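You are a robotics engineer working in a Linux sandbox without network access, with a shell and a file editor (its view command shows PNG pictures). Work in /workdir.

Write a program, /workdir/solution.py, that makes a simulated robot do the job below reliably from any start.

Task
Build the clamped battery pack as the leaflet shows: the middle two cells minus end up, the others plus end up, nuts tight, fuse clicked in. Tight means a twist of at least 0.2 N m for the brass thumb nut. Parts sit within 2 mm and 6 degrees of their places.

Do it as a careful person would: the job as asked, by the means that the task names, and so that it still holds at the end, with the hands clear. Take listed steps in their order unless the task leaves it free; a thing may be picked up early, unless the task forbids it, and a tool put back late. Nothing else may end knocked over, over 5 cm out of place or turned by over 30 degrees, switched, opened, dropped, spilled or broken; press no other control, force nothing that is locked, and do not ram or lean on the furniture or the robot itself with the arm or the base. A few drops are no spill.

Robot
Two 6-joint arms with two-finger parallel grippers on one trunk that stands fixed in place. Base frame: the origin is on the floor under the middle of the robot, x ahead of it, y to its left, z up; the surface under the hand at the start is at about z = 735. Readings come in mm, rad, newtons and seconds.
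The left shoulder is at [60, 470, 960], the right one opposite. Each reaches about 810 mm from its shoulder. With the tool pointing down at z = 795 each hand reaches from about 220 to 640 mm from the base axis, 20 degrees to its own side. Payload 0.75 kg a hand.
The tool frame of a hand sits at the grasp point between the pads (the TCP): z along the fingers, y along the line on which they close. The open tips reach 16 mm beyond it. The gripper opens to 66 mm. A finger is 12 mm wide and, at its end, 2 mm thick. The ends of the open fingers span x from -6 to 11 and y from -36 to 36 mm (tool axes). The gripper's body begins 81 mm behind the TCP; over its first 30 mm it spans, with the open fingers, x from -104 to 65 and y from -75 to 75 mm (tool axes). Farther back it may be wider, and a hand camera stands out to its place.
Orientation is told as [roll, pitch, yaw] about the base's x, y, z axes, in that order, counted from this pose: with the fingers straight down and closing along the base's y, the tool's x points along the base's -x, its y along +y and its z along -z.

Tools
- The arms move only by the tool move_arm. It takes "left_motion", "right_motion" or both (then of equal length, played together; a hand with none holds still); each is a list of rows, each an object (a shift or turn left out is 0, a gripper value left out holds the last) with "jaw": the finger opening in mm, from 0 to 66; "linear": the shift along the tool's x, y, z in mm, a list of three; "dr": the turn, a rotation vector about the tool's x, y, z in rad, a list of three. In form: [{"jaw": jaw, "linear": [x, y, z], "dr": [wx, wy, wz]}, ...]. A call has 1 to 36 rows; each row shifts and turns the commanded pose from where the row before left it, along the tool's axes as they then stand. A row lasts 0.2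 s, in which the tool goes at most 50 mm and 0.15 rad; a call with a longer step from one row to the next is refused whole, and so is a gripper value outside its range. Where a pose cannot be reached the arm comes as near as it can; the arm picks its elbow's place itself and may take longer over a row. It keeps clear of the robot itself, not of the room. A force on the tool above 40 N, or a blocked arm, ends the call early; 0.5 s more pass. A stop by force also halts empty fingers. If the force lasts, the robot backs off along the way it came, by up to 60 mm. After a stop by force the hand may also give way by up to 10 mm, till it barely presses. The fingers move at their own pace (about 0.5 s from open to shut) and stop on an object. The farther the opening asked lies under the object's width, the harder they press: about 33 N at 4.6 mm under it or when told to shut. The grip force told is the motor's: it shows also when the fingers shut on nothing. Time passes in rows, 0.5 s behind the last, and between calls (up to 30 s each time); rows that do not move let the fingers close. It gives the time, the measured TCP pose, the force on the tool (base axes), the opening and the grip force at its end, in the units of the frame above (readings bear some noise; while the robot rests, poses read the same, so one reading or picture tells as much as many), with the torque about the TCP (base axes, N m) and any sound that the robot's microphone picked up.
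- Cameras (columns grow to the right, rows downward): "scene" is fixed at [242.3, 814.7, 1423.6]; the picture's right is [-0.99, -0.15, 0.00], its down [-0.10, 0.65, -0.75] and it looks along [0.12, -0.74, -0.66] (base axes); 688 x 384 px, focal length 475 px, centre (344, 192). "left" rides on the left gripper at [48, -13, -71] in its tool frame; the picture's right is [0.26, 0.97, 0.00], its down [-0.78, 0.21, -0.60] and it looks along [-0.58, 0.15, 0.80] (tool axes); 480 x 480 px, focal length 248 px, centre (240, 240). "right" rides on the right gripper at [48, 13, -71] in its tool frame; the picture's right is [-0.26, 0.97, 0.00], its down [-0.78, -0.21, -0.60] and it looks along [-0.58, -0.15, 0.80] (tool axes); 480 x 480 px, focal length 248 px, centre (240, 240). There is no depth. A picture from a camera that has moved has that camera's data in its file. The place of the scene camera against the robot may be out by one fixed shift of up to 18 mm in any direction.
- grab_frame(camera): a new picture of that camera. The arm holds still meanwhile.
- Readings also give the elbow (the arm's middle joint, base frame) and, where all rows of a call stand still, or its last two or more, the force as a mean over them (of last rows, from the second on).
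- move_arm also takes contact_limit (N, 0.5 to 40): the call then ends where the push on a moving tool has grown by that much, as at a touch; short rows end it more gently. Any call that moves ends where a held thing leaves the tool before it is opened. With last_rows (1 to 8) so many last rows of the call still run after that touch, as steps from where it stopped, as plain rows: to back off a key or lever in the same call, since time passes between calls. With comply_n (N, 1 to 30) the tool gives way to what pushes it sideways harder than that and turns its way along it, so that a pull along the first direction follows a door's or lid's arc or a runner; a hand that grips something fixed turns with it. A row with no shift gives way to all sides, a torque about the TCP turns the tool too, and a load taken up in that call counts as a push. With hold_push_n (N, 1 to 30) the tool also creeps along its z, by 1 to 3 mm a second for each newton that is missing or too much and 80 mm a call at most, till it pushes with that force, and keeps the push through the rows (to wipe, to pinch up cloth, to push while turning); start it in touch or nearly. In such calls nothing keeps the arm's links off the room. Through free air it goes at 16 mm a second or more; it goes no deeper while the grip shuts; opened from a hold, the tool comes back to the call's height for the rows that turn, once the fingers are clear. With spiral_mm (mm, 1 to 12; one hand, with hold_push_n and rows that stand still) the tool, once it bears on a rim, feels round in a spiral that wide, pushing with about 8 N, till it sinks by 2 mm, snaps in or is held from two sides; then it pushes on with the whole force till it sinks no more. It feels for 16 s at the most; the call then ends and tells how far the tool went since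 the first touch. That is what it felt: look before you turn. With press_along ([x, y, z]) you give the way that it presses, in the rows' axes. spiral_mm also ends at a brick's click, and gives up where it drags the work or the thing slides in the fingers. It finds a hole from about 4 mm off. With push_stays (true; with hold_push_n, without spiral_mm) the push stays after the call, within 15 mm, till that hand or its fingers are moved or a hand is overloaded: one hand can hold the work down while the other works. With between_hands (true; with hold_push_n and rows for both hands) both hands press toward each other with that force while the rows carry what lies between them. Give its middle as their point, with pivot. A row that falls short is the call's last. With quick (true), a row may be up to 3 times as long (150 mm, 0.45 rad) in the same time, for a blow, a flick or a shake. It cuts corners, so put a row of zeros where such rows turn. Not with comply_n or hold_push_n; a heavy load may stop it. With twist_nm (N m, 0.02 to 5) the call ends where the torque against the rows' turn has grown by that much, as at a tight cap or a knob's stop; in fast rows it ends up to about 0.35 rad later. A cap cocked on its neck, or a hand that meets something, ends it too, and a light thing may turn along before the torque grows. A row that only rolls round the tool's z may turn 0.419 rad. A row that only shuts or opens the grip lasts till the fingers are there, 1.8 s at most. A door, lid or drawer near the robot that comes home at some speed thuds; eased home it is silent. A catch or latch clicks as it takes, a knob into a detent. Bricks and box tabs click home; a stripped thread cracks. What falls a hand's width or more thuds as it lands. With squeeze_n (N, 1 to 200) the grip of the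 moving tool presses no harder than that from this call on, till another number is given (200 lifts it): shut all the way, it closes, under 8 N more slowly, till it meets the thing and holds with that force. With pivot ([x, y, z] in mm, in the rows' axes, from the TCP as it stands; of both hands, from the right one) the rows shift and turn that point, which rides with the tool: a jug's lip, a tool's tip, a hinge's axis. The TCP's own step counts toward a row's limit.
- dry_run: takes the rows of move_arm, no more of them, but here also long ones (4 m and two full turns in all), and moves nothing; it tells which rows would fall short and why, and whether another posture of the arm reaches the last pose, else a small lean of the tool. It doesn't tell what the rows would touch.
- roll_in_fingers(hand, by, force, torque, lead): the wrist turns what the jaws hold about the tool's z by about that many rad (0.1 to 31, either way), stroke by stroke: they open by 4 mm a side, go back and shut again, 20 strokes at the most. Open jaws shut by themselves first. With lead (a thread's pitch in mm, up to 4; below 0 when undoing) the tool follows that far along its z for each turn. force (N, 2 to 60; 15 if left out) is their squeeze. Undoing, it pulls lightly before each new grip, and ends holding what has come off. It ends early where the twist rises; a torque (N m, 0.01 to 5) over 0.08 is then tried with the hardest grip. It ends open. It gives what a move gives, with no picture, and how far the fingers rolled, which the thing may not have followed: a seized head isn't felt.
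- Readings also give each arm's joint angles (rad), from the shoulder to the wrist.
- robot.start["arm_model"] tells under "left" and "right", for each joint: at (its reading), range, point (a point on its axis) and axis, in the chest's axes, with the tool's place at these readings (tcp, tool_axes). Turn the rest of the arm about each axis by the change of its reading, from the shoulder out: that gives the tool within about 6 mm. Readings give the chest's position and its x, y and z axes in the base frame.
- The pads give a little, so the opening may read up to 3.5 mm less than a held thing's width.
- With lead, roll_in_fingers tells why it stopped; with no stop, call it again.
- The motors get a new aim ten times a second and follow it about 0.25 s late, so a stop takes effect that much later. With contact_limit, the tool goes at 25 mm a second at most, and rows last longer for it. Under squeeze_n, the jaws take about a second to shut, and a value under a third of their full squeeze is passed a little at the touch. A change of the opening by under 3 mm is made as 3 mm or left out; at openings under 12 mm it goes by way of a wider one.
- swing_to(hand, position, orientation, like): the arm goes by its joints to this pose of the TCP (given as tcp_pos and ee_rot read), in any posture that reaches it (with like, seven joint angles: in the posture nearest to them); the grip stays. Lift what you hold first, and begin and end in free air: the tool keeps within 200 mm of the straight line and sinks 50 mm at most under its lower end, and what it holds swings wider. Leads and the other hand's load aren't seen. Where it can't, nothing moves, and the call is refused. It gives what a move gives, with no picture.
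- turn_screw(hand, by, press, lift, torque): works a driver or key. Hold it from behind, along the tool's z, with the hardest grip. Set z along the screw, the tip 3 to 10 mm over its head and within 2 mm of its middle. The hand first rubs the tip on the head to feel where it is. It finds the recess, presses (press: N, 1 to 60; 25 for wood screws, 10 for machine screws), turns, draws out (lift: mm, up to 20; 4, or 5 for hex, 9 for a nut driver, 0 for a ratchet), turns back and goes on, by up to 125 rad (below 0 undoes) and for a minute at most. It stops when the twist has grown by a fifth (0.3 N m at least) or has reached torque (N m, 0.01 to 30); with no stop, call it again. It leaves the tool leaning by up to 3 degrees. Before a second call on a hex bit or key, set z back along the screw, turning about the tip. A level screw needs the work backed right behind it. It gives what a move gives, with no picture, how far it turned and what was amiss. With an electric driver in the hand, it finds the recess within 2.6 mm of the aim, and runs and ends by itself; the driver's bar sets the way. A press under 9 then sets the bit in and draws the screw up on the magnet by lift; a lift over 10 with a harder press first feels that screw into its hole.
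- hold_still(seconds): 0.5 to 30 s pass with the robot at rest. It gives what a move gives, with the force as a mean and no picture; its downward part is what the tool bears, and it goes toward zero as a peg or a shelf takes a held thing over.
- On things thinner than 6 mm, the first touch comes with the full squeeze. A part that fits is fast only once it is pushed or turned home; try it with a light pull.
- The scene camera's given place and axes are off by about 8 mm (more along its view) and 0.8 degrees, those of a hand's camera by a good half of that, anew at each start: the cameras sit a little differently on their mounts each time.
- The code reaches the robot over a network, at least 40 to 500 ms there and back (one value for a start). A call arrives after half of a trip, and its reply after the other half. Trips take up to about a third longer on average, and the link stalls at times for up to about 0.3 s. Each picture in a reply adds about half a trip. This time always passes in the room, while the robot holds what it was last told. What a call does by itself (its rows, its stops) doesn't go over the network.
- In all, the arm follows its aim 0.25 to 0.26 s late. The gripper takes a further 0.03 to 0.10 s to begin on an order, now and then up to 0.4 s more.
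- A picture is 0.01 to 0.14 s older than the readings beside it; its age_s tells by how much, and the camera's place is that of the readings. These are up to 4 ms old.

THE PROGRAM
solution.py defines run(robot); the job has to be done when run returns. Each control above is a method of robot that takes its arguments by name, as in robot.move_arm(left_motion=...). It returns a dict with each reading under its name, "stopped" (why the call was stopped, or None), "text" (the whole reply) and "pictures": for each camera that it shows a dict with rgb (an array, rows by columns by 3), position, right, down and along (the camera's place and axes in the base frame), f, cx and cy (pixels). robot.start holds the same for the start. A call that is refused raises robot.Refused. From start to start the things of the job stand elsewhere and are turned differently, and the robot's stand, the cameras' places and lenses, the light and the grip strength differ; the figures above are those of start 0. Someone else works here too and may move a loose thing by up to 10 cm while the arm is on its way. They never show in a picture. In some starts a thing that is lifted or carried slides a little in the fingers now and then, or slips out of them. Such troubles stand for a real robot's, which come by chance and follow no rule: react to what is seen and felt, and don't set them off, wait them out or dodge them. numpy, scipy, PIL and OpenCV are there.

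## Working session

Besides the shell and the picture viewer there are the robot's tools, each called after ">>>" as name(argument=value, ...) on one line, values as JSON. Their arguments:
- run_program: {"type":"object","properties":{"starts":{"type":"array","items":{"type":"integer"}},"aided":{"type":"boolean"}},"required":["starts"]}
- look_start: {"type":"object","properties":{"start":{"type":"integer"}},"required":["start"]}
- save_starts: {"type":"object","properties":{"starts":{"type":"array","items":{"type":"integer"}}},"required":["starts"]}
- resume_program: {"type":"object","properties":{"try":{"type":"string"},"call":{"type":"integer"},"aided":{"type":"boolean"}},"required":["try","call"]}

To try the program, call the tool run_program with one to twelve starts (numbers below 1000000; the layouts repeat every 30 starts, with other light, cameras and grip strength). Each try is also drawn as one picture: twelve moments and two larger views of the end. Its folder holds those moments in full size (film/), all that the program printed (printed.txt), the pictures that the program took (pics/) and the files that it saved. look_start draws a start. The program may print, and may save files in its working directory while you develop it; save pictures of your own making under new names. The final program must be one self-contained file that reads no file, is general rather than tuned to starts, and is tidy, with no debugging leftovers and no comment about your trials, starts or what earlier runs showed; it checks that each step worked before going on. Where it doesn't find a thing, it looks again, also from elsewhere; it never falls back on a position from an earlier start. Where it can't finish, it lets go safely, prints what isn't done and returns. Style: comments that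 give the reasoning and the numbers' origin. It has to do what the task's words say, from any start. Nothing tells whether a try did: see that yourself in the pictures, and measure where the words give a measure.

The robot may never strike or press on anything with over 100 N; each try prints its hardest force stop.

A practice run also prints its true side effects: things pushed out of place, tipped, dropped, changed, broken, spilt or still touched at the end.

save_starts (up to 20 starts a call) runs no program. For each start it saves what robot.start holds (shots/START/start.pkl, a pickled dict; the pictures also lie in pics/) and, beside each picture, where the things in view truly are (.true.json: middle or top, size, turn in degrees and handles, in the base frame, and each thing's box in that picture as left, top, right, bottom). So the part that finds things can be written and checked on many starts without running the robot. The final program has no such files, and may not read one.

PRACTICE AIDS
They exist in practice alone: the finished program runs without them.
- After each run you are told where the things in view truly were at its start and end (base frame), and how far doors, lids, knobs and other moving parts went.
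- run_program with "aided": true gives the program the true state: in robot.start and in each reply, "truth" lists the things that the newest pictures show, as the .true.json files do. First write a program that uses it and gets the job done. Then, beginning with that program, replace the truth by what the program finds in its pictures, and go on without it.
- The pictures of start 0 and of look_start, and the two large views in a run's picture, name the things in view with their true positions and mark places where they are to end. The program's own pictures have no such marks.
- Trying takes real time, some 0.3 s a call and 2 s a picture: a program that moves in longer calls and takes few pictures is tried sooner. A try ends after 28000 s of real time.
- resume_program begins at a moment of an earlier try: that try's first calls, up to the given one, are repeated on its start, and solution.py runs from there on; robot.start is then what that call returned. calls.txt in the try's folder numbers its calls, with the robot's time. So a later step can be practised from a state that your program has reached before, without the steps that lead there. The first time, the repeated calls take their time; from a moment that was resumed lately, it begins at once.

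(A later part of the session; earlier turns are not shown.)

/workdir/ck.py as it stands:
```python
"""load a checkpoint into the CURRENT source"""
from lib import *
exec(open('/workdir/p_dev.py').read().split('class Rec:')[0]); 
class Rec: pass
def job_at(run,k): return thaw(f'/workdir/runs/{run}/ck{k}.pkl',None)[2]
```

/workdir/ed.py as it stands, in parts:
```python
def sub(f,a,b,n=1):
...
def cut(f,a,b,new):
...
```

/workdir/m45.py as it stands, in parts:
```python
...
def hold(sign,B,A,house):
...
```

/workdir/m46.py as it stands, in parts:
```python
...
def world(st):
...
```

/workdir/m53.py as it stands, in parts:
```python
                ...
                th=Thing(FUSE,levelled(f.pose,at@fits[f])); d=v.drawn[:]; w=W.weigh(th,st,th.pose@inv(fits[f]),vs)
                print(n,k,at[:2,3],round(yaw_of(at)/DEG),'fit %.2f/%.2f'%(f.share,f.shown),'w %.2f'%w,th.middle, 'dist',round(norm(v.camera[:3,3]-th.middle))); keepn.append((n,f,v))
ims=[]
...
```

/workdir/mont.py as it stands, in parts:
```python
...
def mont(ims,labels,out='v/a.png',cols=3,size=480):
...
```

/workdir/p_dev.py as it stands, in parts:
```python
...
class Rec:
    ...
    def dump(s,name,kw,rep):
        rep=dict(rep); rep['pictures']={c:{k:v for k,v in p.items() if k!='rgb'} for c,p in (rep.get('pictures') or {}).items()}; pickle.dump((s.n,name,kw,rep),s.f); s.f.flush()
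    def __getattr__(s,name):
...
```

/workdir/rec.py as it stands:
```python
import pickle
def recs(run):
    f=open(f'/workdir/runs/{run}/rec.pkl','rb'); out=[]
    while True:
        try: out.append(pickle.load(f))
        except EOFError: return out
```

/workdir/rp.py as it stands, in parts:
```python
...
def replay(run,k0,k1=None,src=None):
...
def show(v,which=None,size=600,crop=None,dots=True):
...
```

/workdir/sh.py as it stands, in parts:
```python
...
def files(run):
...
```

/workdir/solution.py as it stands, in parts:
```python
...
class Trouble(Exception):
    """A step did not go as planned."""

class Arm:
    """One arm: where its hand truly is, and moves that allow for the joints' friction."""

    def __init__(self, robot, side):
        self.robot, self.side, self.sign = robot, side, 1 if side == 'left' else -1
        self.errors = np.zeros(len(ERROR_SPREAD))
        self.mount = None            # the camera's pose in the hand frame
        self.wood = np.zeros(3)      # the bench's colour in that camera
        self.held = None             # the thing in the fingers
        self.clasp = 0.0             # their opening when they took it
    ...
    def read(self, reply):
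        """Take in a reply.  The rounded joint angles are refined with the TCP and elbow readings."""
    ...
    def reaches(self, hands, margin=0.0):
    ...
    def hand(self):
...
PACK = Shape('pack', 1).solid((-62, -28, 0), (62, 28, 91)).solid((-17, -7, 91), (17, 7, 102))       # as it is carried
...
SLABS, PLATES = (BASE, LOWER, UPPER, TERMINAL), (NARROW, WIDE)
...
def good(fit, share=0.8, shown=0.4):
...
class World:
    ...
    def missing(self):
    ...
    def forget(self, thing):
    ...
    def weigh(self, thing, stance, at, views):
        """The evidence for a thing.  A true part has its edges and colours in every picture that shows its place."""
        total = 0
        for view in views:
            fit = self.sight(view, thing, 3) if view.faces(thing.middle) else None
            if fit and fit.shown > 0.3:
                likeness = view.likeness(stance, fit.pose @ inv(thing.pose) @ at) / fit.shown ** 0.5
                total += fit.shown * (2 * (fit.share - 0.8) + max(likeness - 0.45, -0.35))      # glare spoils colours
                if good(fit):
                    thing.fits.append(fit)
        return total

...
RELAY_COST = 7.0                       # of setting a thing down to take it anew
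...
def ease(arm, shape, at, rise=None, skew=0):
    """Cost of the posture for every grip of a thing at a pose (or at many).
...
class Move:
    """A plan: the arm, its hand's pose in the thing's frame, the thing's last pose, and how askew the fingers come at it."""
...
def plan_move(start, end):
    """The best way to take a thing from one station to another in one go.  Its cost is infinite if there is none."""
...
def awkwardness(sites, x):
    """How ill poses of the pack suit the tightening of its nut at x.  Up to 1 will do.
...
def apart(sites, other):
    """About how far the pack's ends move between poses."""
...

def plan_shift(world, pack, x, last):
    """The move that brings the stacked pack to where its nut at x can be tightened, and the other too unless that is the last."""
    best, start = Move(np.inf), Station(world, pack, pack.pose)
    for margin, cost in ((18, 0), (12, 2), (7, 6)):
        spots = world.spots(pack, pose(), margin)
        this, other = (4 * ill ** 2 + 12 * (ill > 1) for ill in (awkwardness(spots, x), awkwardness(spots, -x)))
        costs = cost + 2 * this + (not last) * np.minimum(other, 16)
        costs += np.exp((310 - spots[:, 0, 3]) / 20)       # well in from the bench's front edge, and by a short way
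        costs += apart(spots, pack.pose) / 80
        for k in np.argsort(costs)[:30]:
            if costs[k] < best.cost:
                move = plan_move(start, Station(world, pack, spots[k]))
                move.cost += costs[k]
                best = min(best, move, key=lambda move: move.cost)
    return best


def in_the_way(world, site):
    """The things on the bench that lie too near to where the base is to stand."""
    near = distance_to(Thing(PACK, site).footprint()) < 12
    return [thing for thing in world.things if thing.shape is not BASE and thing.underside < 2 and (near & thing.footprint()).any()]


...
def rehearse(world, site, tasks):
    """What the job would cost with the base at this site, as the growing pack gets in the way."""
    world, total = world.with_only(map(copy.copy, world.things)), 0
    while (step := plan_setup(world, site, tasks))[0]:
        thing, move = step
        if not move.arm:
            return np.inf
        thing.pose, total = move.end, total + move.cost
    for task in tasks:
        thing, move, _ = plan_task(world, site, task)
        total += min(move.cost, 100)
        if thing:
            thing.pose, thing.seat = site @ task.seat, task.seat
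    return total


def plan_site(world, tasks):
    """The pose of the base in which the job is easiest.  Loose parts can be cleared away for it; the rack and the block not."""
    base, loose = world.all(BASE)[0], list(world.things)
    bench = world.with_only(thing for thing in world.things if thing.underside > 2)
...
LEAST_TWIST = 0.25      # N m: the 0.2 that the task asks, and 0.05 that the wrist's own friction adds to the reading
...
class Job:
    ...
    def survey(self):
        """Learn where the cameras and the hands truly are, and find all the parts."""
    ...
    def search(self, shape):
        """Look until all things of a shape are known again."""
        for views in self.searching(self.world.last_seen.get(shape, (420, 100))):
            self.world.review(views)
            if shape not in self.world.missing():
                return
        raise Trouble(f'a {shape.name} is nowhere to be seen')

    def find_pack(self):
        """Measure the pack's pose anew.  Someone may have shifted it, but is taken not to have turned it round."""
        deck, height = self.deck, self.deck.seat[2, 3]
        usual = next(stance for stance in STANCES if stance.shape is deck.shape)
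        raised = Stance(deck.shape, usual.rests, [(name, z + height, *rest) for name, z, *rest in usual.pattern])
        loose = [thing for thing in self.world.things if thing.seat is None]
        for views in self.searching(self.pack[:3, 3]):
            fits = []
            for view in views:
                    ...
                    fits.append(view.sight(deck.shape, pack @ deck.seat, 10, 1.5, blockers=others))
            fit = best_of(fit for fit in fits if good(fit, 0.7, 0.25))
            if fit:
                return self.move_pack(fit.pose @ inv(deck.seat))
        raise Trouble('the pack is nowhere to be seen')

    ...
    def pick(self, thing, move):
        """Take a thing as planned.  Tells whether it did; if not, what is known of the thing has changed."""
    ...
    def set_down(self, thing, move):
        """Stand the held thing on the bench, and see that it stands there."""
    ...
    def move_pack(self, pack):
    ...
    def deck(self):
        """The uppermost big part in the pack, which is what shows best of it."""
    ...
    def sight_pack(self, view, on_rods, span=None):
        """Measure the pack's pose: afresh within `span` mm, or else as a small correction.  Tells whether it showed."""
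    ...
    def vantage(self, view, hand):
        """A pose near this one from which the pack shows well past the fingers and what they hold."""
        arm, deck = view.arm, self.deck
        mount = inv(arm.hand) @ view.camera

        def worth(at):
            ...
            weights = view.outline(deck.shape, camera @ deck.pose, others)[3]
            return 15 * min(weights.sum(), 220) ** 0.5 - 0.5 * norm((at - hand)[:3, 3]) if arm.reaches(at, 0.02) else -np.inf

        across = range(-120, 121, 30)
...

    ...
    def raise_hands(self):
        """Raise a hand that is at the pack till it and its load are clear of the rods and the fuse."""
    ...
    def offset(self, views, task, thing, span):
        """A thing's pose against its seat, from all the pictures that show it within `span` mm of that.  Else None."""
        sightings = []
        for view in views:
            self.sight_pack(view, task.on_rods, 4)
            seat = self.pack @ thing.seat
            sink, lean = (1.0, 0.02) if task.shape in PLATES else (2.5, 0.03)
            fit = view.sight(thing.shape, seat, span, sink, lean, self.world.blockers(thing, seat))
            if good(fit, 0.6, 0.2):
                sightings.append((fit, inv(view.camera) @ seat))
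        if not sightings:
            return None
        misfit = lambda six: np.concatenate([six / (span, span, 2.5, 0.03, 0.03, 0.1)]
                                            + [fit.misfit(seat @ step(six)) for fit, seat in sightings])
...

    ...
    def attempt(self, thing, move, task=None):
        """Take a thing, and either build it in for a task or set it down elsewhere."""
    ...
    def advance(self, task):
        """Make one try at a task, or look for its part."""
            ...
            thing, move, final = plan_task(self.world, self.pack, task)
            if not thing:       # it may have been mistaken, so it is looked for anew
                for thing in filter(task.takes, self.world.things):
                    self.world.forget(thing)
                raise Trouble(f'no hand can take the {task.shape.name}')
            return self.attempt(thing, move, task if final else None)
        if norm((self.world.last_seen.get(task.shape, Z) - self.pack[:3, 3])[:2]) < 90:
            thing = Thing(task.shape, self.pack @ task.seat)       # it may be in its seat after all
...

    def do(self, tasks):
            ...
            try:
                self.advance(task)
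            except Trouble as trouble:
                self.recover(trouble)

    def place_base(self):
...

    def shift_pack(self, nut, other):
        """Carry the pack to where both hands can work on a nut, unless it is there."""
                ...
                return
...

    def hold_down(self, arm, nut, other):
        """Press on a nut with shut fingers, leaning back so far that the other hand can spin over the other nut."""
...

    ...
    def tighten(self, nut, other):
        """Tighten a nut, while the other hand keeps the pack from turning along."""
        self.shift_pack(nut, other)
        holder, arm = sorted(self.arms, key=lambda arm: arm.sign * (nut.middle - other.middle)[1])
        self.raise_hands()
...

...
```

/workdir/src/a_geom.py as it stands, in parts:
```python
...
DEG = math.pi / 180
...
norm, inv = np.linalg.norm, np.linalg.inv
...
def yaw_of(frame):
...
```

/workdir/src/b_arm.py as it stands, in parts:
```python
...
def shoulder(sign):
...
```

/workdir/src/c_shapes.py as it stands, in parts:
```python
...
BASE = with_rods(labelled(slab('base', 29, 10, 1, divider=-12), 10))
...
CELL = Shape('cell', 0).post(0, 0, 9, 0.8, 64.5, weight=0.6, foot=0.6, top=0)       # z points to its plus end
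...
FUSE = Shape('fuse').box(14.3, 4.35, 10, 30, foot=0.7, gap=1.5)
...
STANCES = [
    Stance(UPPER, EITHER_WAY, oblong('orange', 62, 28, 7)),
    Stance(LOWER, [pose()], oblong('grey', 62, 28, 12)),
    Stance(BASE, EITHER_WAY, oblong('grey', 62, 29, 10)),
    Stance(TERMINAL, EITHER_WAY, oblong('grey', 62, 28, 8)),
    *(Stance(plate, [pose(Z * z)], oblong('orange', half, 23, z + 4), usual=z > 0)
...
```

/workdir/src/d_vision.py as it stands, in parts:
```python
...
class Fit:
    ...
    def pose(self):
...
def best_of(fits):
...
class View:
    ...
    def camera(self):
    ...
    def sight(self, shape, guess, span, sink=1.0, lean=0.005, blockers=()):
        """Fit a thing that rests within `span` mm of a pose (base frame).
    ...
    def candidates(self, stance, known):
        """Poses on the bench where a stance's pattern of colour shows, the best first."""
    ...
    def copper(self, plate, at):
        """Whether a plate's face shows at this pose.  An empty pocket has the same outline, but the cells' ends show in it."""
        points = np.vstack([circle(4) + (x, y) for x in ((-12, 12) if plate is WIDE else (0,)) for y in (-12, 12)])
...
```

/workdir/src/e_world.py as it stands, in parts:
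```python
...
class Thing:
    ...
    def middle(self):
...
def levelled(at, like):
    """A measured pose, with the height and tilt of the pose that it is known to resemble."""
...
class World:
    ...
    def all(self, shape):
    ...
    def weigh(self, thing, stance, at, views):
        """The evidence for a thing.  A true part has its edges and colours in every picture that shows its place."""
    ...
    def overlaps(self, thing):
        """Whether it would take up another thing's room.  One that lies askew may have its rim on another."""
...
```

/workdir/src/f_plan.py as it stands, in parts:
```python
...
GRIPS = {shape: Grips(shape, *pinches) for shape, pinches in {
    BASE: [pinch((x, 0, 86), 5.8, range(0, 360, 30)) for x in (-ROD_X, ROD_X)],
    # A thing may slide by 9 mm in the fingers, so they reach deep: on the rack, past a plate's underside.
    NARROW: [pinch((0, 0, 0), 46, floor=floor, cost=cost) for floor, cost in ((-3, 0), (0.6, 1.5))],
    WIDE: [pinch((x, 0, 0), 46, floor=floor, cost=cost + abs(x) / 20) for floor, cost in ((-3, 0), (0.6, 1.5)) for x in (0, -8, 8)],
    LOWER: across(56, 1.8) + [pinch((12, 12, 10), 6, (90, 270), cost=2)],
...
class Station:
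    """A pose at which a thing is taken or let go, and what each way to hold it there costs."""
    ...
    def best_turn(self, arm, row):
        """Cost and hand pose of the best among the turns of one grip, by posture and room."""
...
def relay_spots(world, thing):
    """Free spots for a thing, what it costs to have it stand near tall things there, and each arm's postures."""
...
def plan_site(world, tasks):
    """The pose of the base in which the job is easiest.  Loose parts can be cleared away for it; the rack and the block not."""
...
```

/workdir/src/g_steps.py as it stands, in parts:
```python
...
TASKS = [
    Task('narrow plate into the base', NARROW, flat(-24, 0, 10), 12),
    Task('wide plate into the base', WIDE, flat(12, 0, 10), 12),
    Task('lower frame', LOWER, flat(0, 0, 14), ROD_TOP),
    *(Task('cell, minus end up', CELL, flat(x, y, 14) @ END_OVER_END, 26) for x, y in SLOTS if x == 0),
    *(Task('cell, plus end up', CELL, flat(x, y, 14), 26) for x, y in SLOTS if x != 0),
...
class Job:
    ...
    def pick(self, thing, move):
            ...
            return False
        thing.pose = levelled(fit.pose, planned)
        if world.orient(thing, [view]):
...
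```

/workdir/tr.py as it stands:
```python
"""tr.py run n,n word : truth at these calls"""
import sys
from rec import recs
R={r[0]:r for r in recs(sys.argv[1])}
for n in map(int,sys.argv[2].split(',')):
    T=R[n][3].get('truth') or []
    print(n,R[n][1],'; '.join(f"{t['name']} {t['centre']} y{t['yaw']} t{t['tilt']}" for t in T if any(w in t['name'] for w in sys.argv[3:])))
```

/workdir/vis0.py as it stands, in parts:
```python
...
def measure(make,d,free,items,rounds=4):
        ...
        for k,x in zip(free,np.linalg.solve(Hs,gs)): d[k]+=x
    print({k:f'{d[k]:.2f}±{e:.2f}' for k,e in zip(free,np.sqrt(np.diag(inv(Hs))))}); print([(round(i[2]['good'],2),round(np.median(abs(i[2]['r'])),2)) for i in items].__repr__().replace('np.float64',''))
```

```bash
cd /workdir && export OMP_NUM_THREADS=1 OPENBLAS_NUM_THREADS=1; cat > m58.py <<'E'
from rp import *
import sys
run=sys.argv[1]
G,job,V=replay(run,-2); globals().update({k:G[k] for k in('inv','carry','pose','CELL','STANCES','yaw_of','DEG','Thing','best_of','good','levelled','TABLE','norm')})
W=job.world
for t in W.things: print(t.shape.name,t.middle.round(),t.pose[2,2].round())
vs=[v for n,v in V.items() if v.cam is not False]; keepn=[]
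for n,v in V.items():
    v.drawn=[]
    if v.cam is False: continue
    for k,st in enumerate(s for s in STANCES if s.shape is CELL and s.usual):
        for at in v.candidates(st,W.things):
            fits={W.sight(v,Thing(CELL,at@r),6):r for r in st.rests}; f=best_of(fits)
            if f and f.share>.5:
                th=Thing(CELL,levelled(f.pose,at@fits[f])); d=v.drawn[:]; w=W.weigh(th,st,th.pose@inv(fits[f]),vs)
                print(n,k,at[:2,3],'fit %.2f/%.2f'%(f.share,f.shown),'w %.2f'%w,th.middle, 'dist',round(norm(v.camera[:3,3]-th.middle)),W.overlaps(th)); keepn.append((n,f,v))
ims=[]
for n,f,v in keepn[:12]: v.drawn=[(CELL,f,[])]; ims.append(show(v,size=300))
mont(ims,[k[0] for k in keepn[:12]],'v/a.png',4,300)
E
python3 m58.py 038_start32 2>&1 | tail -60
```

```text
62  SEARCH cell
ended Trouble('a cell is nowhere to be seen')
base [525.  -8. 786.] 1.0
lower frame [369.  56. 741.] 1.0
upper frame [527. 305. 740.] 1.0
terminal plate [649. 229. 744.] 1.0
wide plate [448. 217. 749.] 1.0
wide plate [453. 284. 749.] 1.0
narrow plate [444. 163. 749.] 1.0
narrow plate [456. 334. 749.] 1.0
cell [ 330. -147.  771.] -1.0
cell [388. -72. 771.] -1.0
sleeve [542. 137. 758.] 1.0
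sleeve [621. 108. 758.] 1.0
nut [ 553. -125.  742.] 1.0
nut [649. -77. 742.] 1.0
fuse [ 449. -175.  740.] 0.0
cell [347. -64. 772.] 1.0
cell [ 380. -113.  772.] 1.0
cell [ 338. -105.  772.] 1.0
32 0 [748. -44.] fit 0.73/0.86 w -1.14 [749.06 -40.9  771.35] dist 429 False
62 0 [ 378. -154.] fit 0.75/0.75 w 0.29 [ 371.58 -153.99  771.65] dist 250 False
62 0 [ 364. -156.] fit 0.76/0.75 w 0.32 [ 371.51 -154.08  771.65] dist 250 False
62 0 [ 412. -390.] fit 0.61/0.35 w -3.66 [ 408.23 -389.92  771.65] dist 400 False
62 1 [ 412. -408.] fit 0.63/0.44 w -0.39 [ 409.28 -411.74  767.65] dist 420 False
62 1 [ 378. -156.] fit 0.61/1.00 w -3.64 [ 371.57 -156.15  767.65] dist 255 False
62 1 [ 412. -422.] fit 0.51/0.40 w -0.23 [ 410.38 -420.63  767.35] dist 427 False
62 1 [ 364. -156.] fit 0.58/1.00 w -3.67 [ 371.42 -156.16  767.65] dist 255 False
73 0 [ 372. -154.] fit 0.90/0.65 w 0.26 [ 372.18 -154.61  771.65] dist 423 False
73 0 [ 374. -182.] fit 0.53/0.79 w -9.58 [ 375.57 -170.56  771.35] dist 437 False
73 1 [ 370. -164.] fit 0.84/0.82 w -6.33 [ 373.65 -161.57  767.35] dist 432 False
73 1 [ 374. -182.] fit 0.53/0.89 w -12.83 [ 376.93 -177.63  767.35] dist 446 False
80 0 [748. -44.] fit 0.68/0.86 w -1.23 [749.29 -39.4  771.35] dist 425 False
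83 0 [ 372. -150.] fit 0.92/0.78 w -2.06 [ 371.55 -152.7   771.35] dist 450 False
87 0 [ 376. -154.] fit 0.76/0.74 w 0.27 [ 372.13 -154.43  771.65] dist 239 False
87 1 [ 372. -154.] fit 0.64/1.00 w -4.56 [ 373.92 -156.18  767.65] dist 243 False
90 0 [ 368. -156.] fit 0.67/0.72 w 0.24 [ 371.67 -155.3   771.65] dist 281 False
90 1 [ 376. -160.] fit 0.62/0.95 w -4.89 [ 371.9  -158.86  767.35] dist 286 False
97 0 [738. -54.] fit 0.53/0.86 w -1.55 [738.39 -50.9  771.35] dist 393 False
97 0 [750. -34.] fit 0.58/0.86 w -1.18 [746.45 -39.44 771.35] dist 400 False
111 1 [414. 492.] fit 0.53/1.00 w -4.15 [408.89 489.51 767.35] dist 359 False
111 1 [370. 554.] fit 0.60/1.00 w -2.48 [364.94 550.71 767.35] dist 419 False
115 0 [ 370. -154.] fit 0.73/0.73 w 0.42 [ 372.4  -154.55  771.65] dist 251 False
115 1 [ 380. -154.] fit 0.55/1.00 w -4.72 [ 375.01 -151.63  767.65] dist 256 False
119 0 [ 372. -154.] fit 0.59/0.75 w 0.31 [ 372.47 -153.31  771.65] dist 231 False
119 1 [ 370. -154.] fit 0.59/1.00 w -4.77 [ 372.08 -152.    767.65] dist 235 False
127 0 [ 374. -148.] fit 0.68/0.72 w 0.24 [ 370.77 -151.62  771.65] dist 311 False
127 0 [ 380. -162.] fit 0.84/0.72 w 0.24 [ 371.72 -152.03  771.65] dist 310 False
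127 0 [ 378. -100.] fit 0.81/0.33 w 0.22 [ 378.11 -109.53  771.65] dist 319 True
127 1 [ 366. -144.] fit 0.57/1.00 w -6.74 [ 367.18 -150.37  767.35] dist 317 False
```

```bash
cd /workdir && export OMP_NUM_THREADS=1 OPENBLAS_NUM_THREADS=1; cat > m59.py <<'E'
from ck import *
job=job_at('038_start73',18); W=job.world; task=TASKS[17]
th=[t for t in W.all(task.shape) if t.seat is None][0]; print('pack',job.pack[:3,3].round(),round(yaw_of(job.pack)/DEG),'thing',th.middle.round(),th.pose[:3,:3].round(2).tolist())
seat=job.pack@pose(Z*task.drop)@task.seat; end=Station(W,th,seat,task.gate+30)
for skew in(0,10,-10,20,-20):
  st=Station(W,th,th.pose,skew=skew*DEG)
  for a in W.arms:
    print(skew,a.side,norm(th.middle[:2]-shoulder(a.sign)[:2]).round(),[(r,round(st.postures[a][r].min(),1),round(st.best_turn(a,r)[0],1),round(GRIPS[FUSE].leans[r]/DEG),GRIPS[FUSE].widths[r]) for r in range(len(GRIPS[FUSE].costs)) if st.postures[a][r].min()<np.inf])
for a in W.arms: print(a.side,[(r,round(end.best_turn(a,r)[0],1)) for r in range(len(GRIPS[FUSE].costs)) if end.postures[a][r].min()<np.inf])
sp,cr,po=relay_spots(W,th); print(len(sp),(sp[:,2,2]>.9).sum())
E
python3 m59.py | sed 's/np.float64//g'; python3 tr.py 038_start73 60,880 fuse
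```

```text
pack [299. -33. 735.] 104 thing [543.  -6. 740.] [[0.49, 0.0, -0.87], [-0.87, -0.0, -0.49], [-0.0, 1.0, 0.0]]
0 left 679.0 [(117, (1.5), (1.8), -34, (30.0)), (118, (2.3), (2.7), -41, (30.0)), (119, (3.3), (3.9), -47, (30.0)), (123, (3.1), (3.5), 26, (30.0)), (124, (1.8), (2.3), 34, (30.0)), (125, (2.5), (3.2), 41, (30.0))]
0 right 670.0 [(88, (2.7), (5.8), 47, (28.6)), (89, (1.7), (3.3), 54, (28.6)), (101, (2.0), (6.2), -54, (28.6))]
10 left 679.0 [(116, (3.1), (3.4), -26, (30.0)), (117, (1.5), (1.8), -34, (30.0)), (118, (2.1), (2.6), -41, (30.0)), (125, (2.5), (3.4), 41, (30.0))]
10 right 670.0 [(89, (1.6), (3.2), 54, (28.6))]
-10 left 679.0 [(117, (2.1), (2.4), -34, (30.0)), (118, (2.4), (2.7), -41, (30.0)), (119, (3.3), (3.7), -47, (30.0)), (124, (2.0), (2.3), 34, (30.0)), (125, (2.6), (2.9), 41, (30.0))]
-10 right 670.0 [(87, (3.9), (10.8), 41, (28.6)), (88, (2.8), (6.5), 47, (28.6)), (89, (1.8), (3.5), 54, (28.6)), (101, (2.0), (6.3), -54, (28.6))]
20 left 679.0 [(116, (3.0), (3.3), -26, (30.0)), (117, (1.5), (1.9), -34, (30.0)), (118, (2.1), (2.6), -41, (30.0))]
20 right 670.0 [(89, (1.6), (3.0), 54, (28.6))]
-20 left 679.0 [(118, (3.4), (3.8), -41, (30.0)), (119, (3.7), (4.1), -47, (30.0)), (125, (3.3), (3.6), 41, (30.0))]
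-20 right 670.0 [(87, (3.8), (10.9), 41, (28.6)), (88, (2.8), (6.4), 47, (28.6)), (89, (1.9), (3.5), 54, (28.6)), (101, (2.0), (6.2), -54, (28.6))]
left [(0, (0.4)), (3, (1.6)), (4, (2.2)), (5, (3.0)), (10, (0.5)), (11, (0.7)), (12, (1.2)), (13, (1.8)), (14, (2.7)), (19, (0.3)), (22, (1.6)), (23, (2.2)), (24, (2.9)), (29, (0.5)), (30, (0.7)), (31, (1.2)), (32, (1.8)), (33, (2.7)), (38, (0.6)), (41, (1.6)), (42, (2.2)), (43, (3.0)), (48, (0.5)), (49, (0.7)), (50, (1.2)), (51, (1.8)), (52, (2.7)), (57, (0.5)), (58, (0.6)), (59, (0.9)), (60, (1.4)), (61, (3.8)), (70, (0.6)), (71, (0.9)), (72, (1.5)), (73, (2.2)), (74, (2.9)), (82, (0.5)), (83, (0.6)), (84, (0.9)), (85, (1.4)), (86, (3.9)), (95, (0.6)), (96, (0.9)), (97, (1.5)), (98, (2.2)), (99, (2.9))]
right [(0, (0.4)), (1, (0.5)), (2, (0.8)), (3, (1.5)), (4, (2.2)), (5, (3.1)), (6, (3.9)), (7, (5.1)), (10, (0.5)), (11, (0.8)), (12, (1.4)), (13, (2.2)), (14, (3.1)), (15, (4.0)), (16, (5.3)), (19, (0.4)), (20, (0.5)), (21, (0.8)), (22, (1.4)), (23, (2.2)), (24, (3.1)), (25, (3.9)), (26, (5.1)), (29, (0.5)), (30, (0.8)), (31, (1.4)), (32, (2.2)), (33, (3.1)), (34, (4.0)), (35, (5.2)), (38, (0.4)), (39, (0.5)), (40, (0.8)), (41, (1.5)), (42, (2.2)), (43, (3.1)), (44, (3.9)), (45, (5.1)), (48, (0.5)), (49, (0.8)), (50, (1.4)), (51, (2.2)), (52, (3.1)), (53, (4.0)), (54, (5.3)), (57, (0.4)), (58, (0.5)), (59, (0.8)), (60, (1.4)), (61, (3.0)), (70, (0.5)), (71, (0.9)), (72, (1.4)), (73, (2.2)), (74, (3.1)), (82, (0.4)), (83, (0.5)), (84, (0.8)), (85, (1.4)), (86, (3.2)), (95, (0.5)), (96, (0.9)), (97, (1.4)), (98, (2.2)), (99, (3.1))]
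700 0
60 swing_to 
880 move_arm 
```

```bash
cd /workdir && export OMP_NUM_THREADS=1 OPENBLAS_NUM_THREADS=1; sed -n 1,30p runs/038_start73/log.txt | cut -c1-150; cat > m60.py <<'E'
from ck import *
import sys
job=job_at(sys.argv[1],-1); W=job.world
print([ (t.shape.name,t.middle.round().tolist()) for t in W.things if t.shape in(BASE,FUSE)])
_r=rehearse
def rehearse(w,s,t):
    c=_r(w,s,t); print(s[:2,3].round(),round(yaw_of(s)/DEG),round(c,1),flush=True); return c
_p=plan_task
def plan_task(w,p,t):
    r=_p(w,p,t)
    if t.shape is FUSE: print('  fuse',r[1].cost,r[2])
    return r
s=plan_site(W,TASKS); print('site',s[:2,3].round(),round(yaw_of(s)/DEG))
E
time python3 m60.py 038_start73
```

```text
   0      0 STEP -2  wall 0 cpu 0
   5      8   grip 20.00 19.70
   7      9   grip 35.00 34.70
   9     10   grip 50.00 49.70
  36     60   grip 20.00 20.00
  38     61   grip 35.00 35.00
  40     62   grip 50.00 50.00
  62     93 STEP -1  wall 339 cpu 50
  62     93 STEP 0 narrow plate into the base wall 552 cpu 91
  62     93  pick narrow plate [323.9,261.9,749.] left cost 4.04 w 46.00 lean 18 to [288.1,-65.1,752.]
  67    137   land True 1 [1.,-1.1,0.3] F [1.7,-2.3,3.7]
  68    139   grip 0.00 44.90
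  69    139   held True narr:0.89/1.05 [0.6,0.3,-1.1,-0.2,-0.1,0.1]
  70    140   picked True narr:0.89/1.05 [1.4,-0.3,-1.]
  71    140   held True narr:0.99/1.00 [0.1,0.,-0.,-0.,0.,-0.2]
  71    140   vantage [0.,0.,0.]
  75    153   held False narr:0.80/1.00 [0.,0.,0.,0.,0.,0.]
  75    153   pack True narr:0.80/1.00 base:0.95/0.73 [-0.3,-0.,-0.6,-0.1,-0.1,0.1]
  78    157   held True narr:0.97/1.00 [-0.9,-0.3,2.9,-0.1,-0.4,0.1]
  78    157   pack True narr:0.97/1.00 base:0.90/0.75 [-0.3,-0.2,-0.5,-0.,-0.1,-0.1]
  78    157   miss [0.2,-0.7,29.4] [-0.1,0.3,0.2]
  84    166   land False 6 [0.7,-1.7,1.6] F [-1.7,1.7,2.8]
  86    167   held True narr:1.00/1.00 [0.,-0.,-0.1,0.,-0.1,0.]
  86    167   pack True narr:1.00/1.00 base:0.90/0.70 [0.1,0.1,-0.1,-0.,-0.,0.]
  86    167   miss [-1.7,-1.,7.] [-0.1,0.1,-0.2]
  91    174   land True 5 [0.1,-0.4,-0.] F [-3.5,6.5,2.4]
  93    175   held True narr:1.00/1.00 [0.1,-0.,-0.,0.2,-0.,-0.1]
  93    175   pack True base:0.91/0.67 base:0.91/0.68 [1.4,-2.,0.,0.1,0.,2.3]
  93    175   miss [-0.7,3.3,5.] [0.,0.3,-2.2]
  99    183   land False 6 [0.8,-0.9,1.5] F [-1.9,3.9,2.2]
[('base', [286.0, -41.0, 786.0]), ('fuse', [543.0, -7.0, 740.0])]
site [286. -41.] 95
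real	0m32.895s
user	0m30.602s
sys	0m2.252s
```

View /workdir/v/a.png

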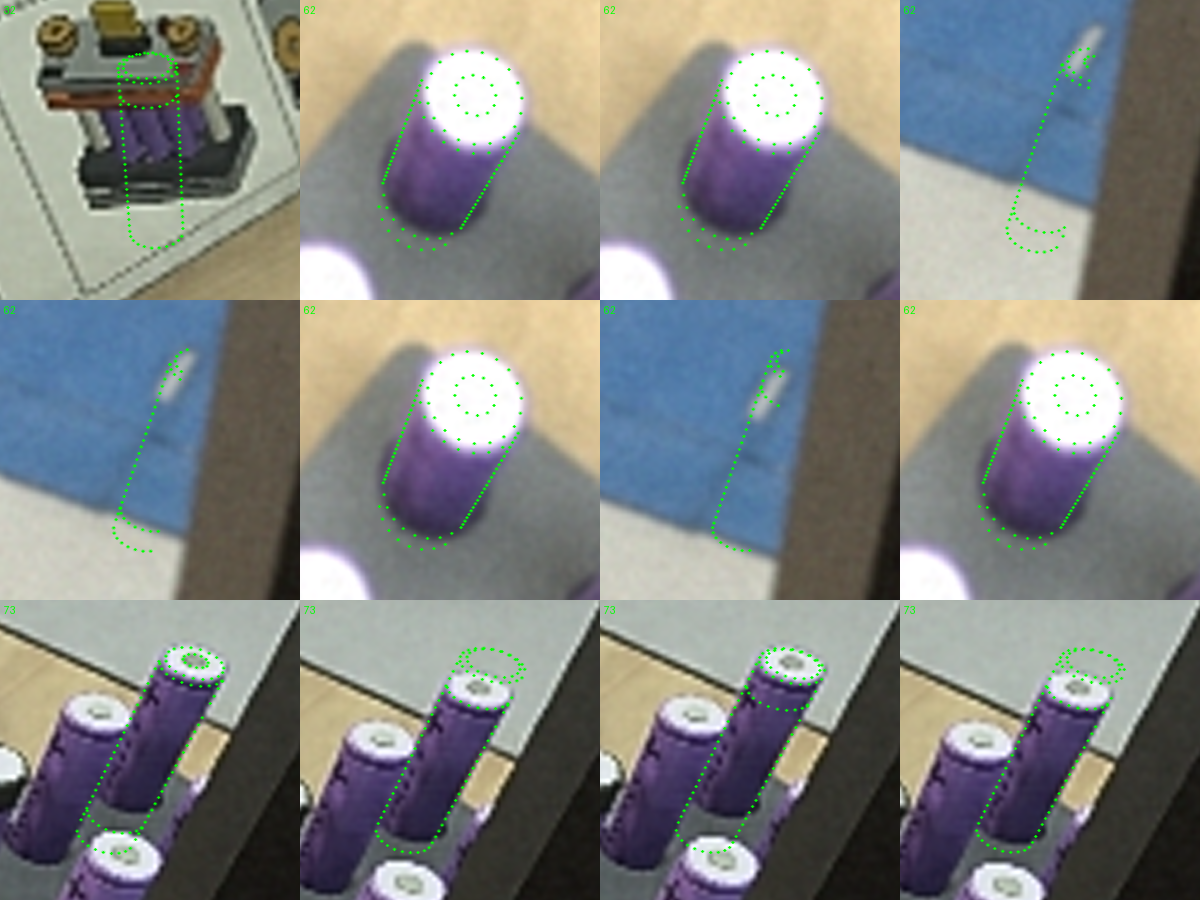

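```bash
cd /workdir && export OMP_NUM_THREADS=1 OPENBLAS_NUM_THREADS=1; cat slips.py; python3 slips.py | cut -c1-200; grep -n "left the tool" -B6 -A12 runs/038_start33/log.txt | cut -c1-150 | head -40
```

```text
"""all slips: shape, robot time since grip, what call"""
import glob,re
for f in sorted(glob.glob('runs/03[3-9]*/log.txt')+glob.glob('runs/0[4-9]*/log.txt')):
    L=open(f).read().splitlines(); out=[]; npick=0; last=None
    for i,l in enumerate(L):
        p=l.split()
        if len(p)<4 or not p[0].isdigit(): continue
        if p[2]=='pick': name=p[3]; npick+=1; picked=None
        if p[2]=='grip' and p[3]=='0.00': tg=int(p[1]); ng=int(p[0])
        if p[2]=='RECOVER' and ('left the tool' in l or 'slipped' in l):
            fg=[x for x in L[i:i+2]+L[i-1:i] if 'FORGET' in x]; z=re.findall(r',([\d.]+)\]',fg[0])[0] if fg else '?'
            out.append(f"{name}#{npick} +{int(p[1])-tg}s/{int(p[0])-ng}c z{z}")
        if p[2]=='held' and p[3]=='True':
            v=[float(x) for x in re.findall(r'-?[\d.]+',p[-1])]
            if abs(v[2])>3.2: out.append(f"({name}#{npick} slid {v[2]:.0f} +{int(p[1])-tg}s)")
    print(f.split('/')[1],npick,'; '.join(out))
033_start14 0 
033_start15 14 
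033_start16 14 (wide#3 slid 5 +9s); (upper#13 slid 6 +10s)
033_start17 17 (cell#8 slid 9 +2s); cell#8 +8s/5c z883.2
033_start18 13 (wide#2 slid 6 +12s); (upper#12 slid 3 +14s)
033_start19 19 (wide#6 slid -6 +23s); (wide#6 slid 10 +34s); (wide#6 slid -4 +45s); (cell#14 slid 6 +9s); (upper#18 slid 4 +7s)
034_start20 21 
034_start21 24 narrow#2 +2s/2c z779.5; (wide#4 slid -5 +17s); (upper#15 slid 5 +10s); terminal#18 +7s/5c z808.9
034_start22 22 (terminal#16 slid 4 +19s); nut#17 +3s/2c z773.5
034_start23 23 
034_start24 20 (cell#10 slid -4 +11s)
034_start25 13 upper#13 +7s/5c z822.5
035_start20 0 
036_start20 1 
037_start26 17 
037_start28 22 
037_start29 22 (cell#11 slid -4 +0s)
037_start31 26 wide#3 +2s/2c z784.; cell#11 +2s/2c z803.5
037_start36 23 cell#10 +3s/2c z805.8
037_start37 26 nut#22 +2s/2c z771.5
037_start42 22 
037_start43 18 
037_start44 22 
037_start49 32 narrow#2 +3s/2c z782.5; wide#4 +3s/2c z782.6; narrow#7 +12s/8c z745.8; (narrow#24 slid 4 +0s); (narrow#27 slid 4 +2s); (narrow#28 slid 4 +2s)
038_start32 0 
038_start33 14 (wide#3 slid -4 +26s); upper#14 +10s/5c z866.5
038_start34 20 
038_start47 6 cell#6 +8s/5c z867.5
038_start56 20 upper#16 +6s/5c z842.6
038_start57 24 
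038_start59 22 
038_start60 22 
038_start66 21 
038_start67 30 (base#1 slid 6 +11s); wide#3 +12s/5c z843.1; wide#20 +8s/5c z864.8; wide#30 +14s/7c z985.5
038_start73 20 
038_start79 23 base#2 +5s/4c z853.2
344- 504    810   land True 1 [1.2,0.1,0.2] F [-7.8,5.5,3.2]
345- 505    812   grip 0.00 55.10
346- 506    812   held True uppe:0.97/0.93 [0.5,0.1,0.2,-0.2,0.3,0.]
347- 507    813   picked True uppe:0.97/0.93 [2.,-1.4,-0.6]
348- 508    813   held True uppe:0.96/0.93 [-0.,0.,-0.,-0.1,-0.,-0.]
349- 508    813   vantage [-29.9,120.,0.]
350: 510    822 !! move_arm stopped in row 29 (left hand): the held thing left the tool; the commanded pose is now the measured one 
351: 510    822  RECOVER the left arm stopped in row 29 (left hand): the held thing left the tool; the commanded po
352- 510    822  FORGET upper frame [314.2,-9.4,866.5]
353- 516    834  FINDPACK [-1.1,-0.1,1.5,-0.,-0.1,0.2]
354- 528    874   pack False lowe:0.60/0.52 lowe:0.93/0.15 [0.,0.,0.,-0.,-0.,0.]
355- 528    874   pack True lowe:0.71/0.24 rods:0.57/0.66 [0.9,-1.5,-0.2,0.,0.,-0.5]
356- 528    874   pack False uppe:0.24/0.75 lowe:1.00/0.15 [-0.,0.,0.,0.,0.,0.]
357- 528    874   offset upper frame uppe:0.29/0.77 None None
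358- 528    874  FORGET upper frame [301.2,-29.2,811.4]
359- 528    874  NOT SEATED upper frame
360- 528    874  SEARCH upper frame
361- 595   1072  RECOVER a upper frame is nowhere to be seen
362- 602   1093  FINDPACK [-1.1,1.4,0.3,-0.,-0.1,0.5]
363- 614   1133   pack False lowe:0.55/0.53 lowe:0.85/0.15 [-0.,-0.,0.,0.,-0.,-0.]
```

```bash
cd /workdir && ls runs/038_start33/film; cat tr.py; cat ed.py; cat build.py
```

```text
00_0s.png
01_82s.png
02_179s.png
03_354s.png
04_547s.png
05_932s.png
06_1164s.png
07_1615s.png
08_2002s.png
09_2749s.png
10_3212s.png
11_3711s.png
"""tr.py run n,n word : truth at these calls"""
import sys
from rec import recs
R={r[0]:r for r in recs(sys.argv[1])}
for n in map(int,sys.argv[2].split(',')):
    T=R[n][3].get('truth') or []
    print(n,R[n][1],'; '.join(f"{t['name']} {t['centre']} y{t['yaw']} t{t['tilt']}" for t in T if any(w in t['name'] for w in sys.argv[3:])))
def sub(f,a,b,n=1):
    f=f if '/' in f or f.startswith('p_') else __import__('glob').glob(f'/workdir/src/{f}_*.py')[0]
    s=open(f).read(); assert s.count(a)==n,(f,a,s.count(a)); open(f,'w').write(s.replace(a,b))
def cut(f,a,b,new):
    f=f if '/' in f or f.startswith('p_') else __import__('glob').glob(f'/workdir/src/{f}_*.py')[0]
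    s=open(f).read(); i=s.index(a); j=s.index(b,i) if b else len(s); open(f,'w').write(s[:i]+new+s[j:])
import sys,glob
parts=sorted(glob.glob('/workdir/src/[a-y]_*.py'))
s=''.join(open(p).read() for p in parts)
for extra in sys.argv[1:]: s+='\n\n'+open('/workdir/'+extra).read()
open('/workdir/solution.py','w').write(s)
```

```bash
cd /workdir && export OMP_NUM_THREADS=1 OPENBLAS_NUM_THREADS=1; cp -r src src_bak5; cat > e12.py <<'E'
from ed import *
# plates in pockets: colour check, and a view in which the pack does not show is no alarm
sub('d','''"""Whether a plate's face shows at this pose.  An empty pocket has the same outline, but the cells' ends show in it."""''',
 '''"""1 if a plate's face shows at this pose, -1 if not.  An empty pocket has the same outline, but no copper in it."""''')
sub('g','''        sightings = []
        for view in views:
            self.sight_pack(view, task.on_rods, 4)
            seat = self.pack @ thing.seat
''','''        sightings, there = [], task.shape not in PLATES
        for view in views:
            with contextlib.suppress(Trouble):       # the thing is not yet known to hide part of the pack
                self.sight_pack(view, task.on_rods, 4)
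            seat = self.pack @ thing.seat
''')
sub('g','''                sightings.append((fit, inv(view.camera) @ seat))
        if not sightings:
''','''                sightings.append((fit, inv(view.camera) @ seat))
                there = there or view.copper(thing.shape, fit.pose) > 0.3       # glare can spoil any one picture
        if not (sightings and there):
''')
sub('g','''            fit = best_of(fit for fit in fits if good(fit, 0.7, 0.25))
            if fit:
''','''            fit = best_of(fit for fit in fits if good(fit, 0.6, 0.25))
            # At its old place a poorer fit will do, since a fallen part may lie on it.
            if good(fit, 0.7, 0) or fit and apart(fit.pose, deck.pose) < 4:
''')
# glare on cells
sub('e','''        total = 0
        for view in views:
            fit = self.sight(view, thing, 3)''','''        total, par = 0, 0.7 if thing.shape is CELL else 0.8       # a cell's cap may glare so that its rings do not show
        for view in views:
            fit = self.sight(view, thing, 3)''')
sub('e','(fit.share - 0.8)','(fit.share - par)')
# searches in vain are not repeated over and over
sub('b','''class Arm:
''','''class Lost(Trouble):
    """A part was looked for all over the bench, in vain."""


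class Arm:
''')
sub('g',"raise Trouble(f'a {shape.name} is nowhere to be seen')","raise Lost(f'the {shape.name} is nowhere to be seen')")
sub('g','''                self.advance(task)
            except Trouble as trouble:
''','''                self.advance(task)
            except Trouble as trouble:
                tries[task] += 4 * isinstance(trouble, Lost)
''')
# beside the pack, not over it
sub('g','''        """A pose near this one from which the pack shows well past the fingers and what they hold."""''',
'''        """A pose near this one from which the pack shows well past the fingers and what they hold.

        The way there should lead beside the pack rather than over it, where a falling part would do harm.
        """''')
sub('g','''            return 15 * min(weights.sum(), 220) ** 0.5 - 0.5 * norm((at - hand)[:3, 3]) if arm.reaches(at, 0.02) else -np.inf
''','''            passing = norm(np.linspace(arm.hand[:2, 3], at[:2, 3], 20) - self.pack[:2, 3], axis=1).min()
            costs = 0.5 * norm((at - hand)[:3, 3]) + 110 * math.exp(-(passing / 75) ** 4)
            return 15 * min(weights.sum(), 220) ** 0.5 - costs if arm.reaches(at, 0.02) else -np.inf
''')
# shifting the pack, for a nut or for the fuse
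cut('f','def plan_shift','def in_the_way','''def nut_costs(sites, x, last):
    """What it costs to tighten the nut at x with the pack at these sites, and then the other unless this is the last."""
    this, other = (4 * ill ** 2 + 12 * (ill > 1) for ill in (awkwardness(sites, x), awkwardness(sites, -x)))
    return 2 * this + (not last) * np.minimum(other, 16)


def task_costs(world, thing, task):
    """A function that gives for sites of the pack what a task costs there, by the grips that the thing's rest allows."""
    grips, relayed = GRIPS[thing.shape], relay_spots(world, thing)[2]
    taking = {arm: np.minimum(ease(arm, thing.shape, thing.pose).min(-1), relayed[arm].min(0) + RELAY_COST) + grips.costs
              for arm in world.arms}
    costs = lambda sites: np.min([(ease(arm, thing.shape, sites @ task.seat, task.rise).min(-1) + taking[arm]).min(-1)
                                  for arm in world.arms], 0)
    return lambda sites: np.maximum(costs(sites), costs(pose(-X * 15) @ sites))       # with room to spare from the trunk


def plan_shift(world, pack, costs_at):
    """The move that brings the stacked pack to a site that suits the next step, by a function that gives its costs."""
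    best, start = Move(np.inf), Station(world, pack, pack.pose)
    for margin, cost in ((18, 0), (12, 2), (7, 6)):
        spots = world.spots(pack, pose(), margin)
        # Well in from the bench's front edge, and by a short way.
        costs = cost + np.exp((310 - spots[:, 0, 3]) / 20) + apart(spots, pack.pose) / 80
        costs += costs_at(spots) if len(spots) else 0
        for k in np.argsort(costs)[:30]:
            if costs[k] < best.cost:
                move = plan_move(start, Station(world, pack, spots[k]))
                move.cost += costs[k]
                best = min(best, move, key=lambda move: move.cost)
    return best


''')
cut('g','    def shift_pack','    def hold_down','''    def shift_pack(self, costs_at):
        """Try to carry the clamped pack to where the next step costs clearly less.  Tells whether there is such a site."""
        self.raise_hands()
        pack = Thing(PACK, self.pack)
        pack.handled, move = True, plan_shift(self.world, pack, costs_at)
        if not move.arm or costs_at(move.end[None]) + 2.5 > costs_at(self.pack[None]):
            return False
        try:
            if self.pick(pack, move):
                self.set_down(pack, move)
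        finally:
            self.move_pack(levelled(move.arm.hand @ pack.grip if move.arm.held else pack.pose, self.pack))
        if pack not in self.world.stays:
            self.find_pack()
        return True

''')
sub('g','''        self.shift_pack(nut, other)
''','''        x, last = nut.seat[0, 3], other.twists[0] >= LEAST_TWIST
        for _ in range(3):
            if awkwardness(self.pack, x) < 1 or not self.shift_pack(lambda sites: nut_costs(sites, x, last)):
                break
''')
sub('g','''            if not thing:       # it may have been mistaken, so it is looked for anew
                for thing in filter(task.takes, self.world.things):
                    self.world.forget(thing)
                raise Trouble(f'no hand can take the {task.shape.name}')
            return self.attempt(thing, move, task if final else None)
''','''            if thing:
                return self.attempt(thing, move, task if final else None)
            for thing in filter(task.takes, self.world.things):
                if self.tight and self.shift_pack(task_costs(self.world, thing, task)):
                    return
                self.world.forget(thing)       # it may have been mistaken, so it is looked for anew
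            raise Trouble(f'no hand can take the {task.shape.name}')
''')
E
python3 e12.py && python3 build.py p_dev.py && cat > m61.py <<'E'
from ck import *
job=job_at('038_start73',18); W=job.world; task=TASKS[17]
th=[t for t in W.all(task.shape) if t.seat is None][0]
t0=time.time(); f=task_costs(W,th,task); pack=Thing(PACK,job.pack); print(f(job.pack[None]),time.time()-t0)
m=plan_shift(W,pack,f); print(m.cost,m.arm and m.arm.side,m.end[:2,3],yaw_of(m.end)/DEG,f(m.end[None]),time.time()-t0)
job.move_pack(m.end); th,mv,fin=plan_task(W,job.pack,task); print(mv.cost,fin,time.time()-t0)
E
python3 m61.py; cat > m62.py <<'E'
import sys,glob,os,cv2,io,time
from rec import recs
from sh import files
import numpy as np
for run in sys.argv[1:]:
    G={}; exec(compile(open('solution.py').read(),'sol','exec'),G); RR=recs(run)[:140]; by={r[0]:r for r in RR}; F=files(run)
    class Fk:
        Refused=KeyError; n=0; t=0; start=RR[0][3]
        def __getattr__(s,name):
            def call(**kw):
                s.n+=1; n,nm,k,rep=by[s.n]; assert nm==name and n<=62,(s.n,nm,name); rep=dict(rep)
                rep['pictures']={c:dict(p,rgb=cv2.imread(F[n])[...,::-1].copy()) for c,p in rep['pictures'].items()}
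                return rep
            return call
    job=G['Job'](Fk()); ws=[]; w0=G['World'].weigh
    def weigh(s,th,*a):
        w=w0(s,th,*a); ws.append((th.shape.name,th.middle[:2].round().tolist(),round(w,2))); return w
    G['World'].weigh=weigh
    try: job.survey()
    except Exception as e: print(repr(e))
    print(run,[s.name for s in job.world.missing()],[w[1:] for w in ws if w[0]=='cell' and w[2]>-.6],flush=True)
E
(python3 m62.py 038_start32 038_start67 038_start56 > v/o1.txt 2>&1 &) ; python3 m62.py 038_start59 038_start60 037_start42 | sed 's/np.float64//g'; sleep 10; sed 's/np.float64//g' v/o1.txt
```

```text
[inf] 0.6860702037811279
10.56937246644749 left [337.  92.] 112.5 [8.01151439] 28.331028699874878
12.543928830902491 True 29.23387384414673
AssertionError((63, 'move_arm', 'move_arm'))
038_start59 ['cell', 'fuse'] [([374.0, -74.0], (2.19)), ([351.0, -165.0], (1.69)), ([342.0, -124.0], (1.52)), ([333.0, -83.0], (1.69)), ([391.0, -156.0], (0.52)), ([382.0, -116.0], (0.14)), ([352.0, -164.0], (0.44)), ([343.0, -126.0], (-0.17)), ([391.0, -159.0], (-0.59)), ([382.0, -116.0], (0.14))]
038_start60 [] [([294.0, -3.0], (0.69)), ([355.0, -62.0], (1.33)), ([296.0, -0.0], (0.72)), ([320.0, -105.0], (1.64)), ([324.0, -147.0], (1.9)), ([363.0, -102.0], (0.39)), ([356.0, -60.0], (1.37)), ([364.0, -143.0], (0.91)), ([359.0, -102.0], (0.5)), ([355.0, -61.0], (1.36)), ([294.0, -5.0], (1.65)), ([294.0, -6.0], (1.66)), ([325.0, -146.0], (0.73)), ([294.0, -5.0], (1.66)), ([362.0, -103.0], (-0.52)), ([319.0, -108.0], (0.23)), ([365.0, -145.0], (0.32))]
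037_start42 [] [([433.0, -74.0], (2.51)), ([432.0, -73.0], (2.45)), ([433.0, -167.0], (1.17)), ([470.0, -92.0], (3.34)), ([452.0, -130.0], (0.69)), ([414.0, -111.0], (1.93)), ([395.0, -149.0], (0.46)), ([453.0, -131.0], (0.16)), ([434.0, -169.0], (-0.0)), ([434.0, -73.0], (-0.2)), ([474.0, -93.0], (1.38)), ([416.0, -111.0], (0.06)), ([434.0, -170.0], (0.06)), ([396.0, -151.0], (-0.19))]
AssertionError((63, 'move_arm', 'move_arm'))
038_start32 ['cell'] [([331.0, -148.0], (0.93)), ([387.0, -72.0], (1.28)), ([387.0, -72.0], (1.11)), ([371.0, -155.0], (-0.16)), ([371.0, -155.0], (-0.16)), ([332.0, -149.0], (-0.07)), ([371.0, -155.0], (-0.16)), ([371.0, -155.0], (-0.16)), ([408.0, -404.0], (-0.28))]
038_start67 [] [([321.0, 63.0], (3.21)), ([341.0, 27.0], (3.35)), ([361.0, -10.0], (2.42)), ([321.0, 64.0], (3.2)), ([285.0, 45.0], (1.14)), ([305.0, 9.0], (1.24)), ([324.0, -29.0], (0.81)), ([305.0, 6.0], (1.25)), ([284.0, 43.0], (1.14)), ([284.0, 43.0], (1.15)), ([324.0, -31.0], (0.81)), ([340.0, 24.0], (0.92)), ([320.0, 62.0], (1.09)), ([283.0, 41.0], (-0.12)), ([361.0, -14.0], (0.14)), ([303.0, 4.0], (0.4)), ([284.0, 46.0], (-0.14)), ([342.0, 29.0], (0.99))]
038_start56 [] [([365.0, -108.0], (1.36)), ([323.0, -108.0], (1.28)), ([322.0, -149.0], (1.53)), ([321.0, -191.0], (1.46)), ([363.0, -190.0], (1.22)), ([364.0, -149.0], (0.27)), ([322.0, -148.0], (1.49)), ([323.0, -106.0], (1.29)), ([365.0, -107.0], (1.38)), ([365.0, -107.0], (1.41)), ([363.0, -190.0], (1.23)), ([366.0, -106.0], (0.1)), ([324.0, -105.0], (-0.46)), ([363.0, -192.0], (0.02)), ([322.0, -192.0], (0.7)), ([321.0, -150.0], (0.06))]
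```

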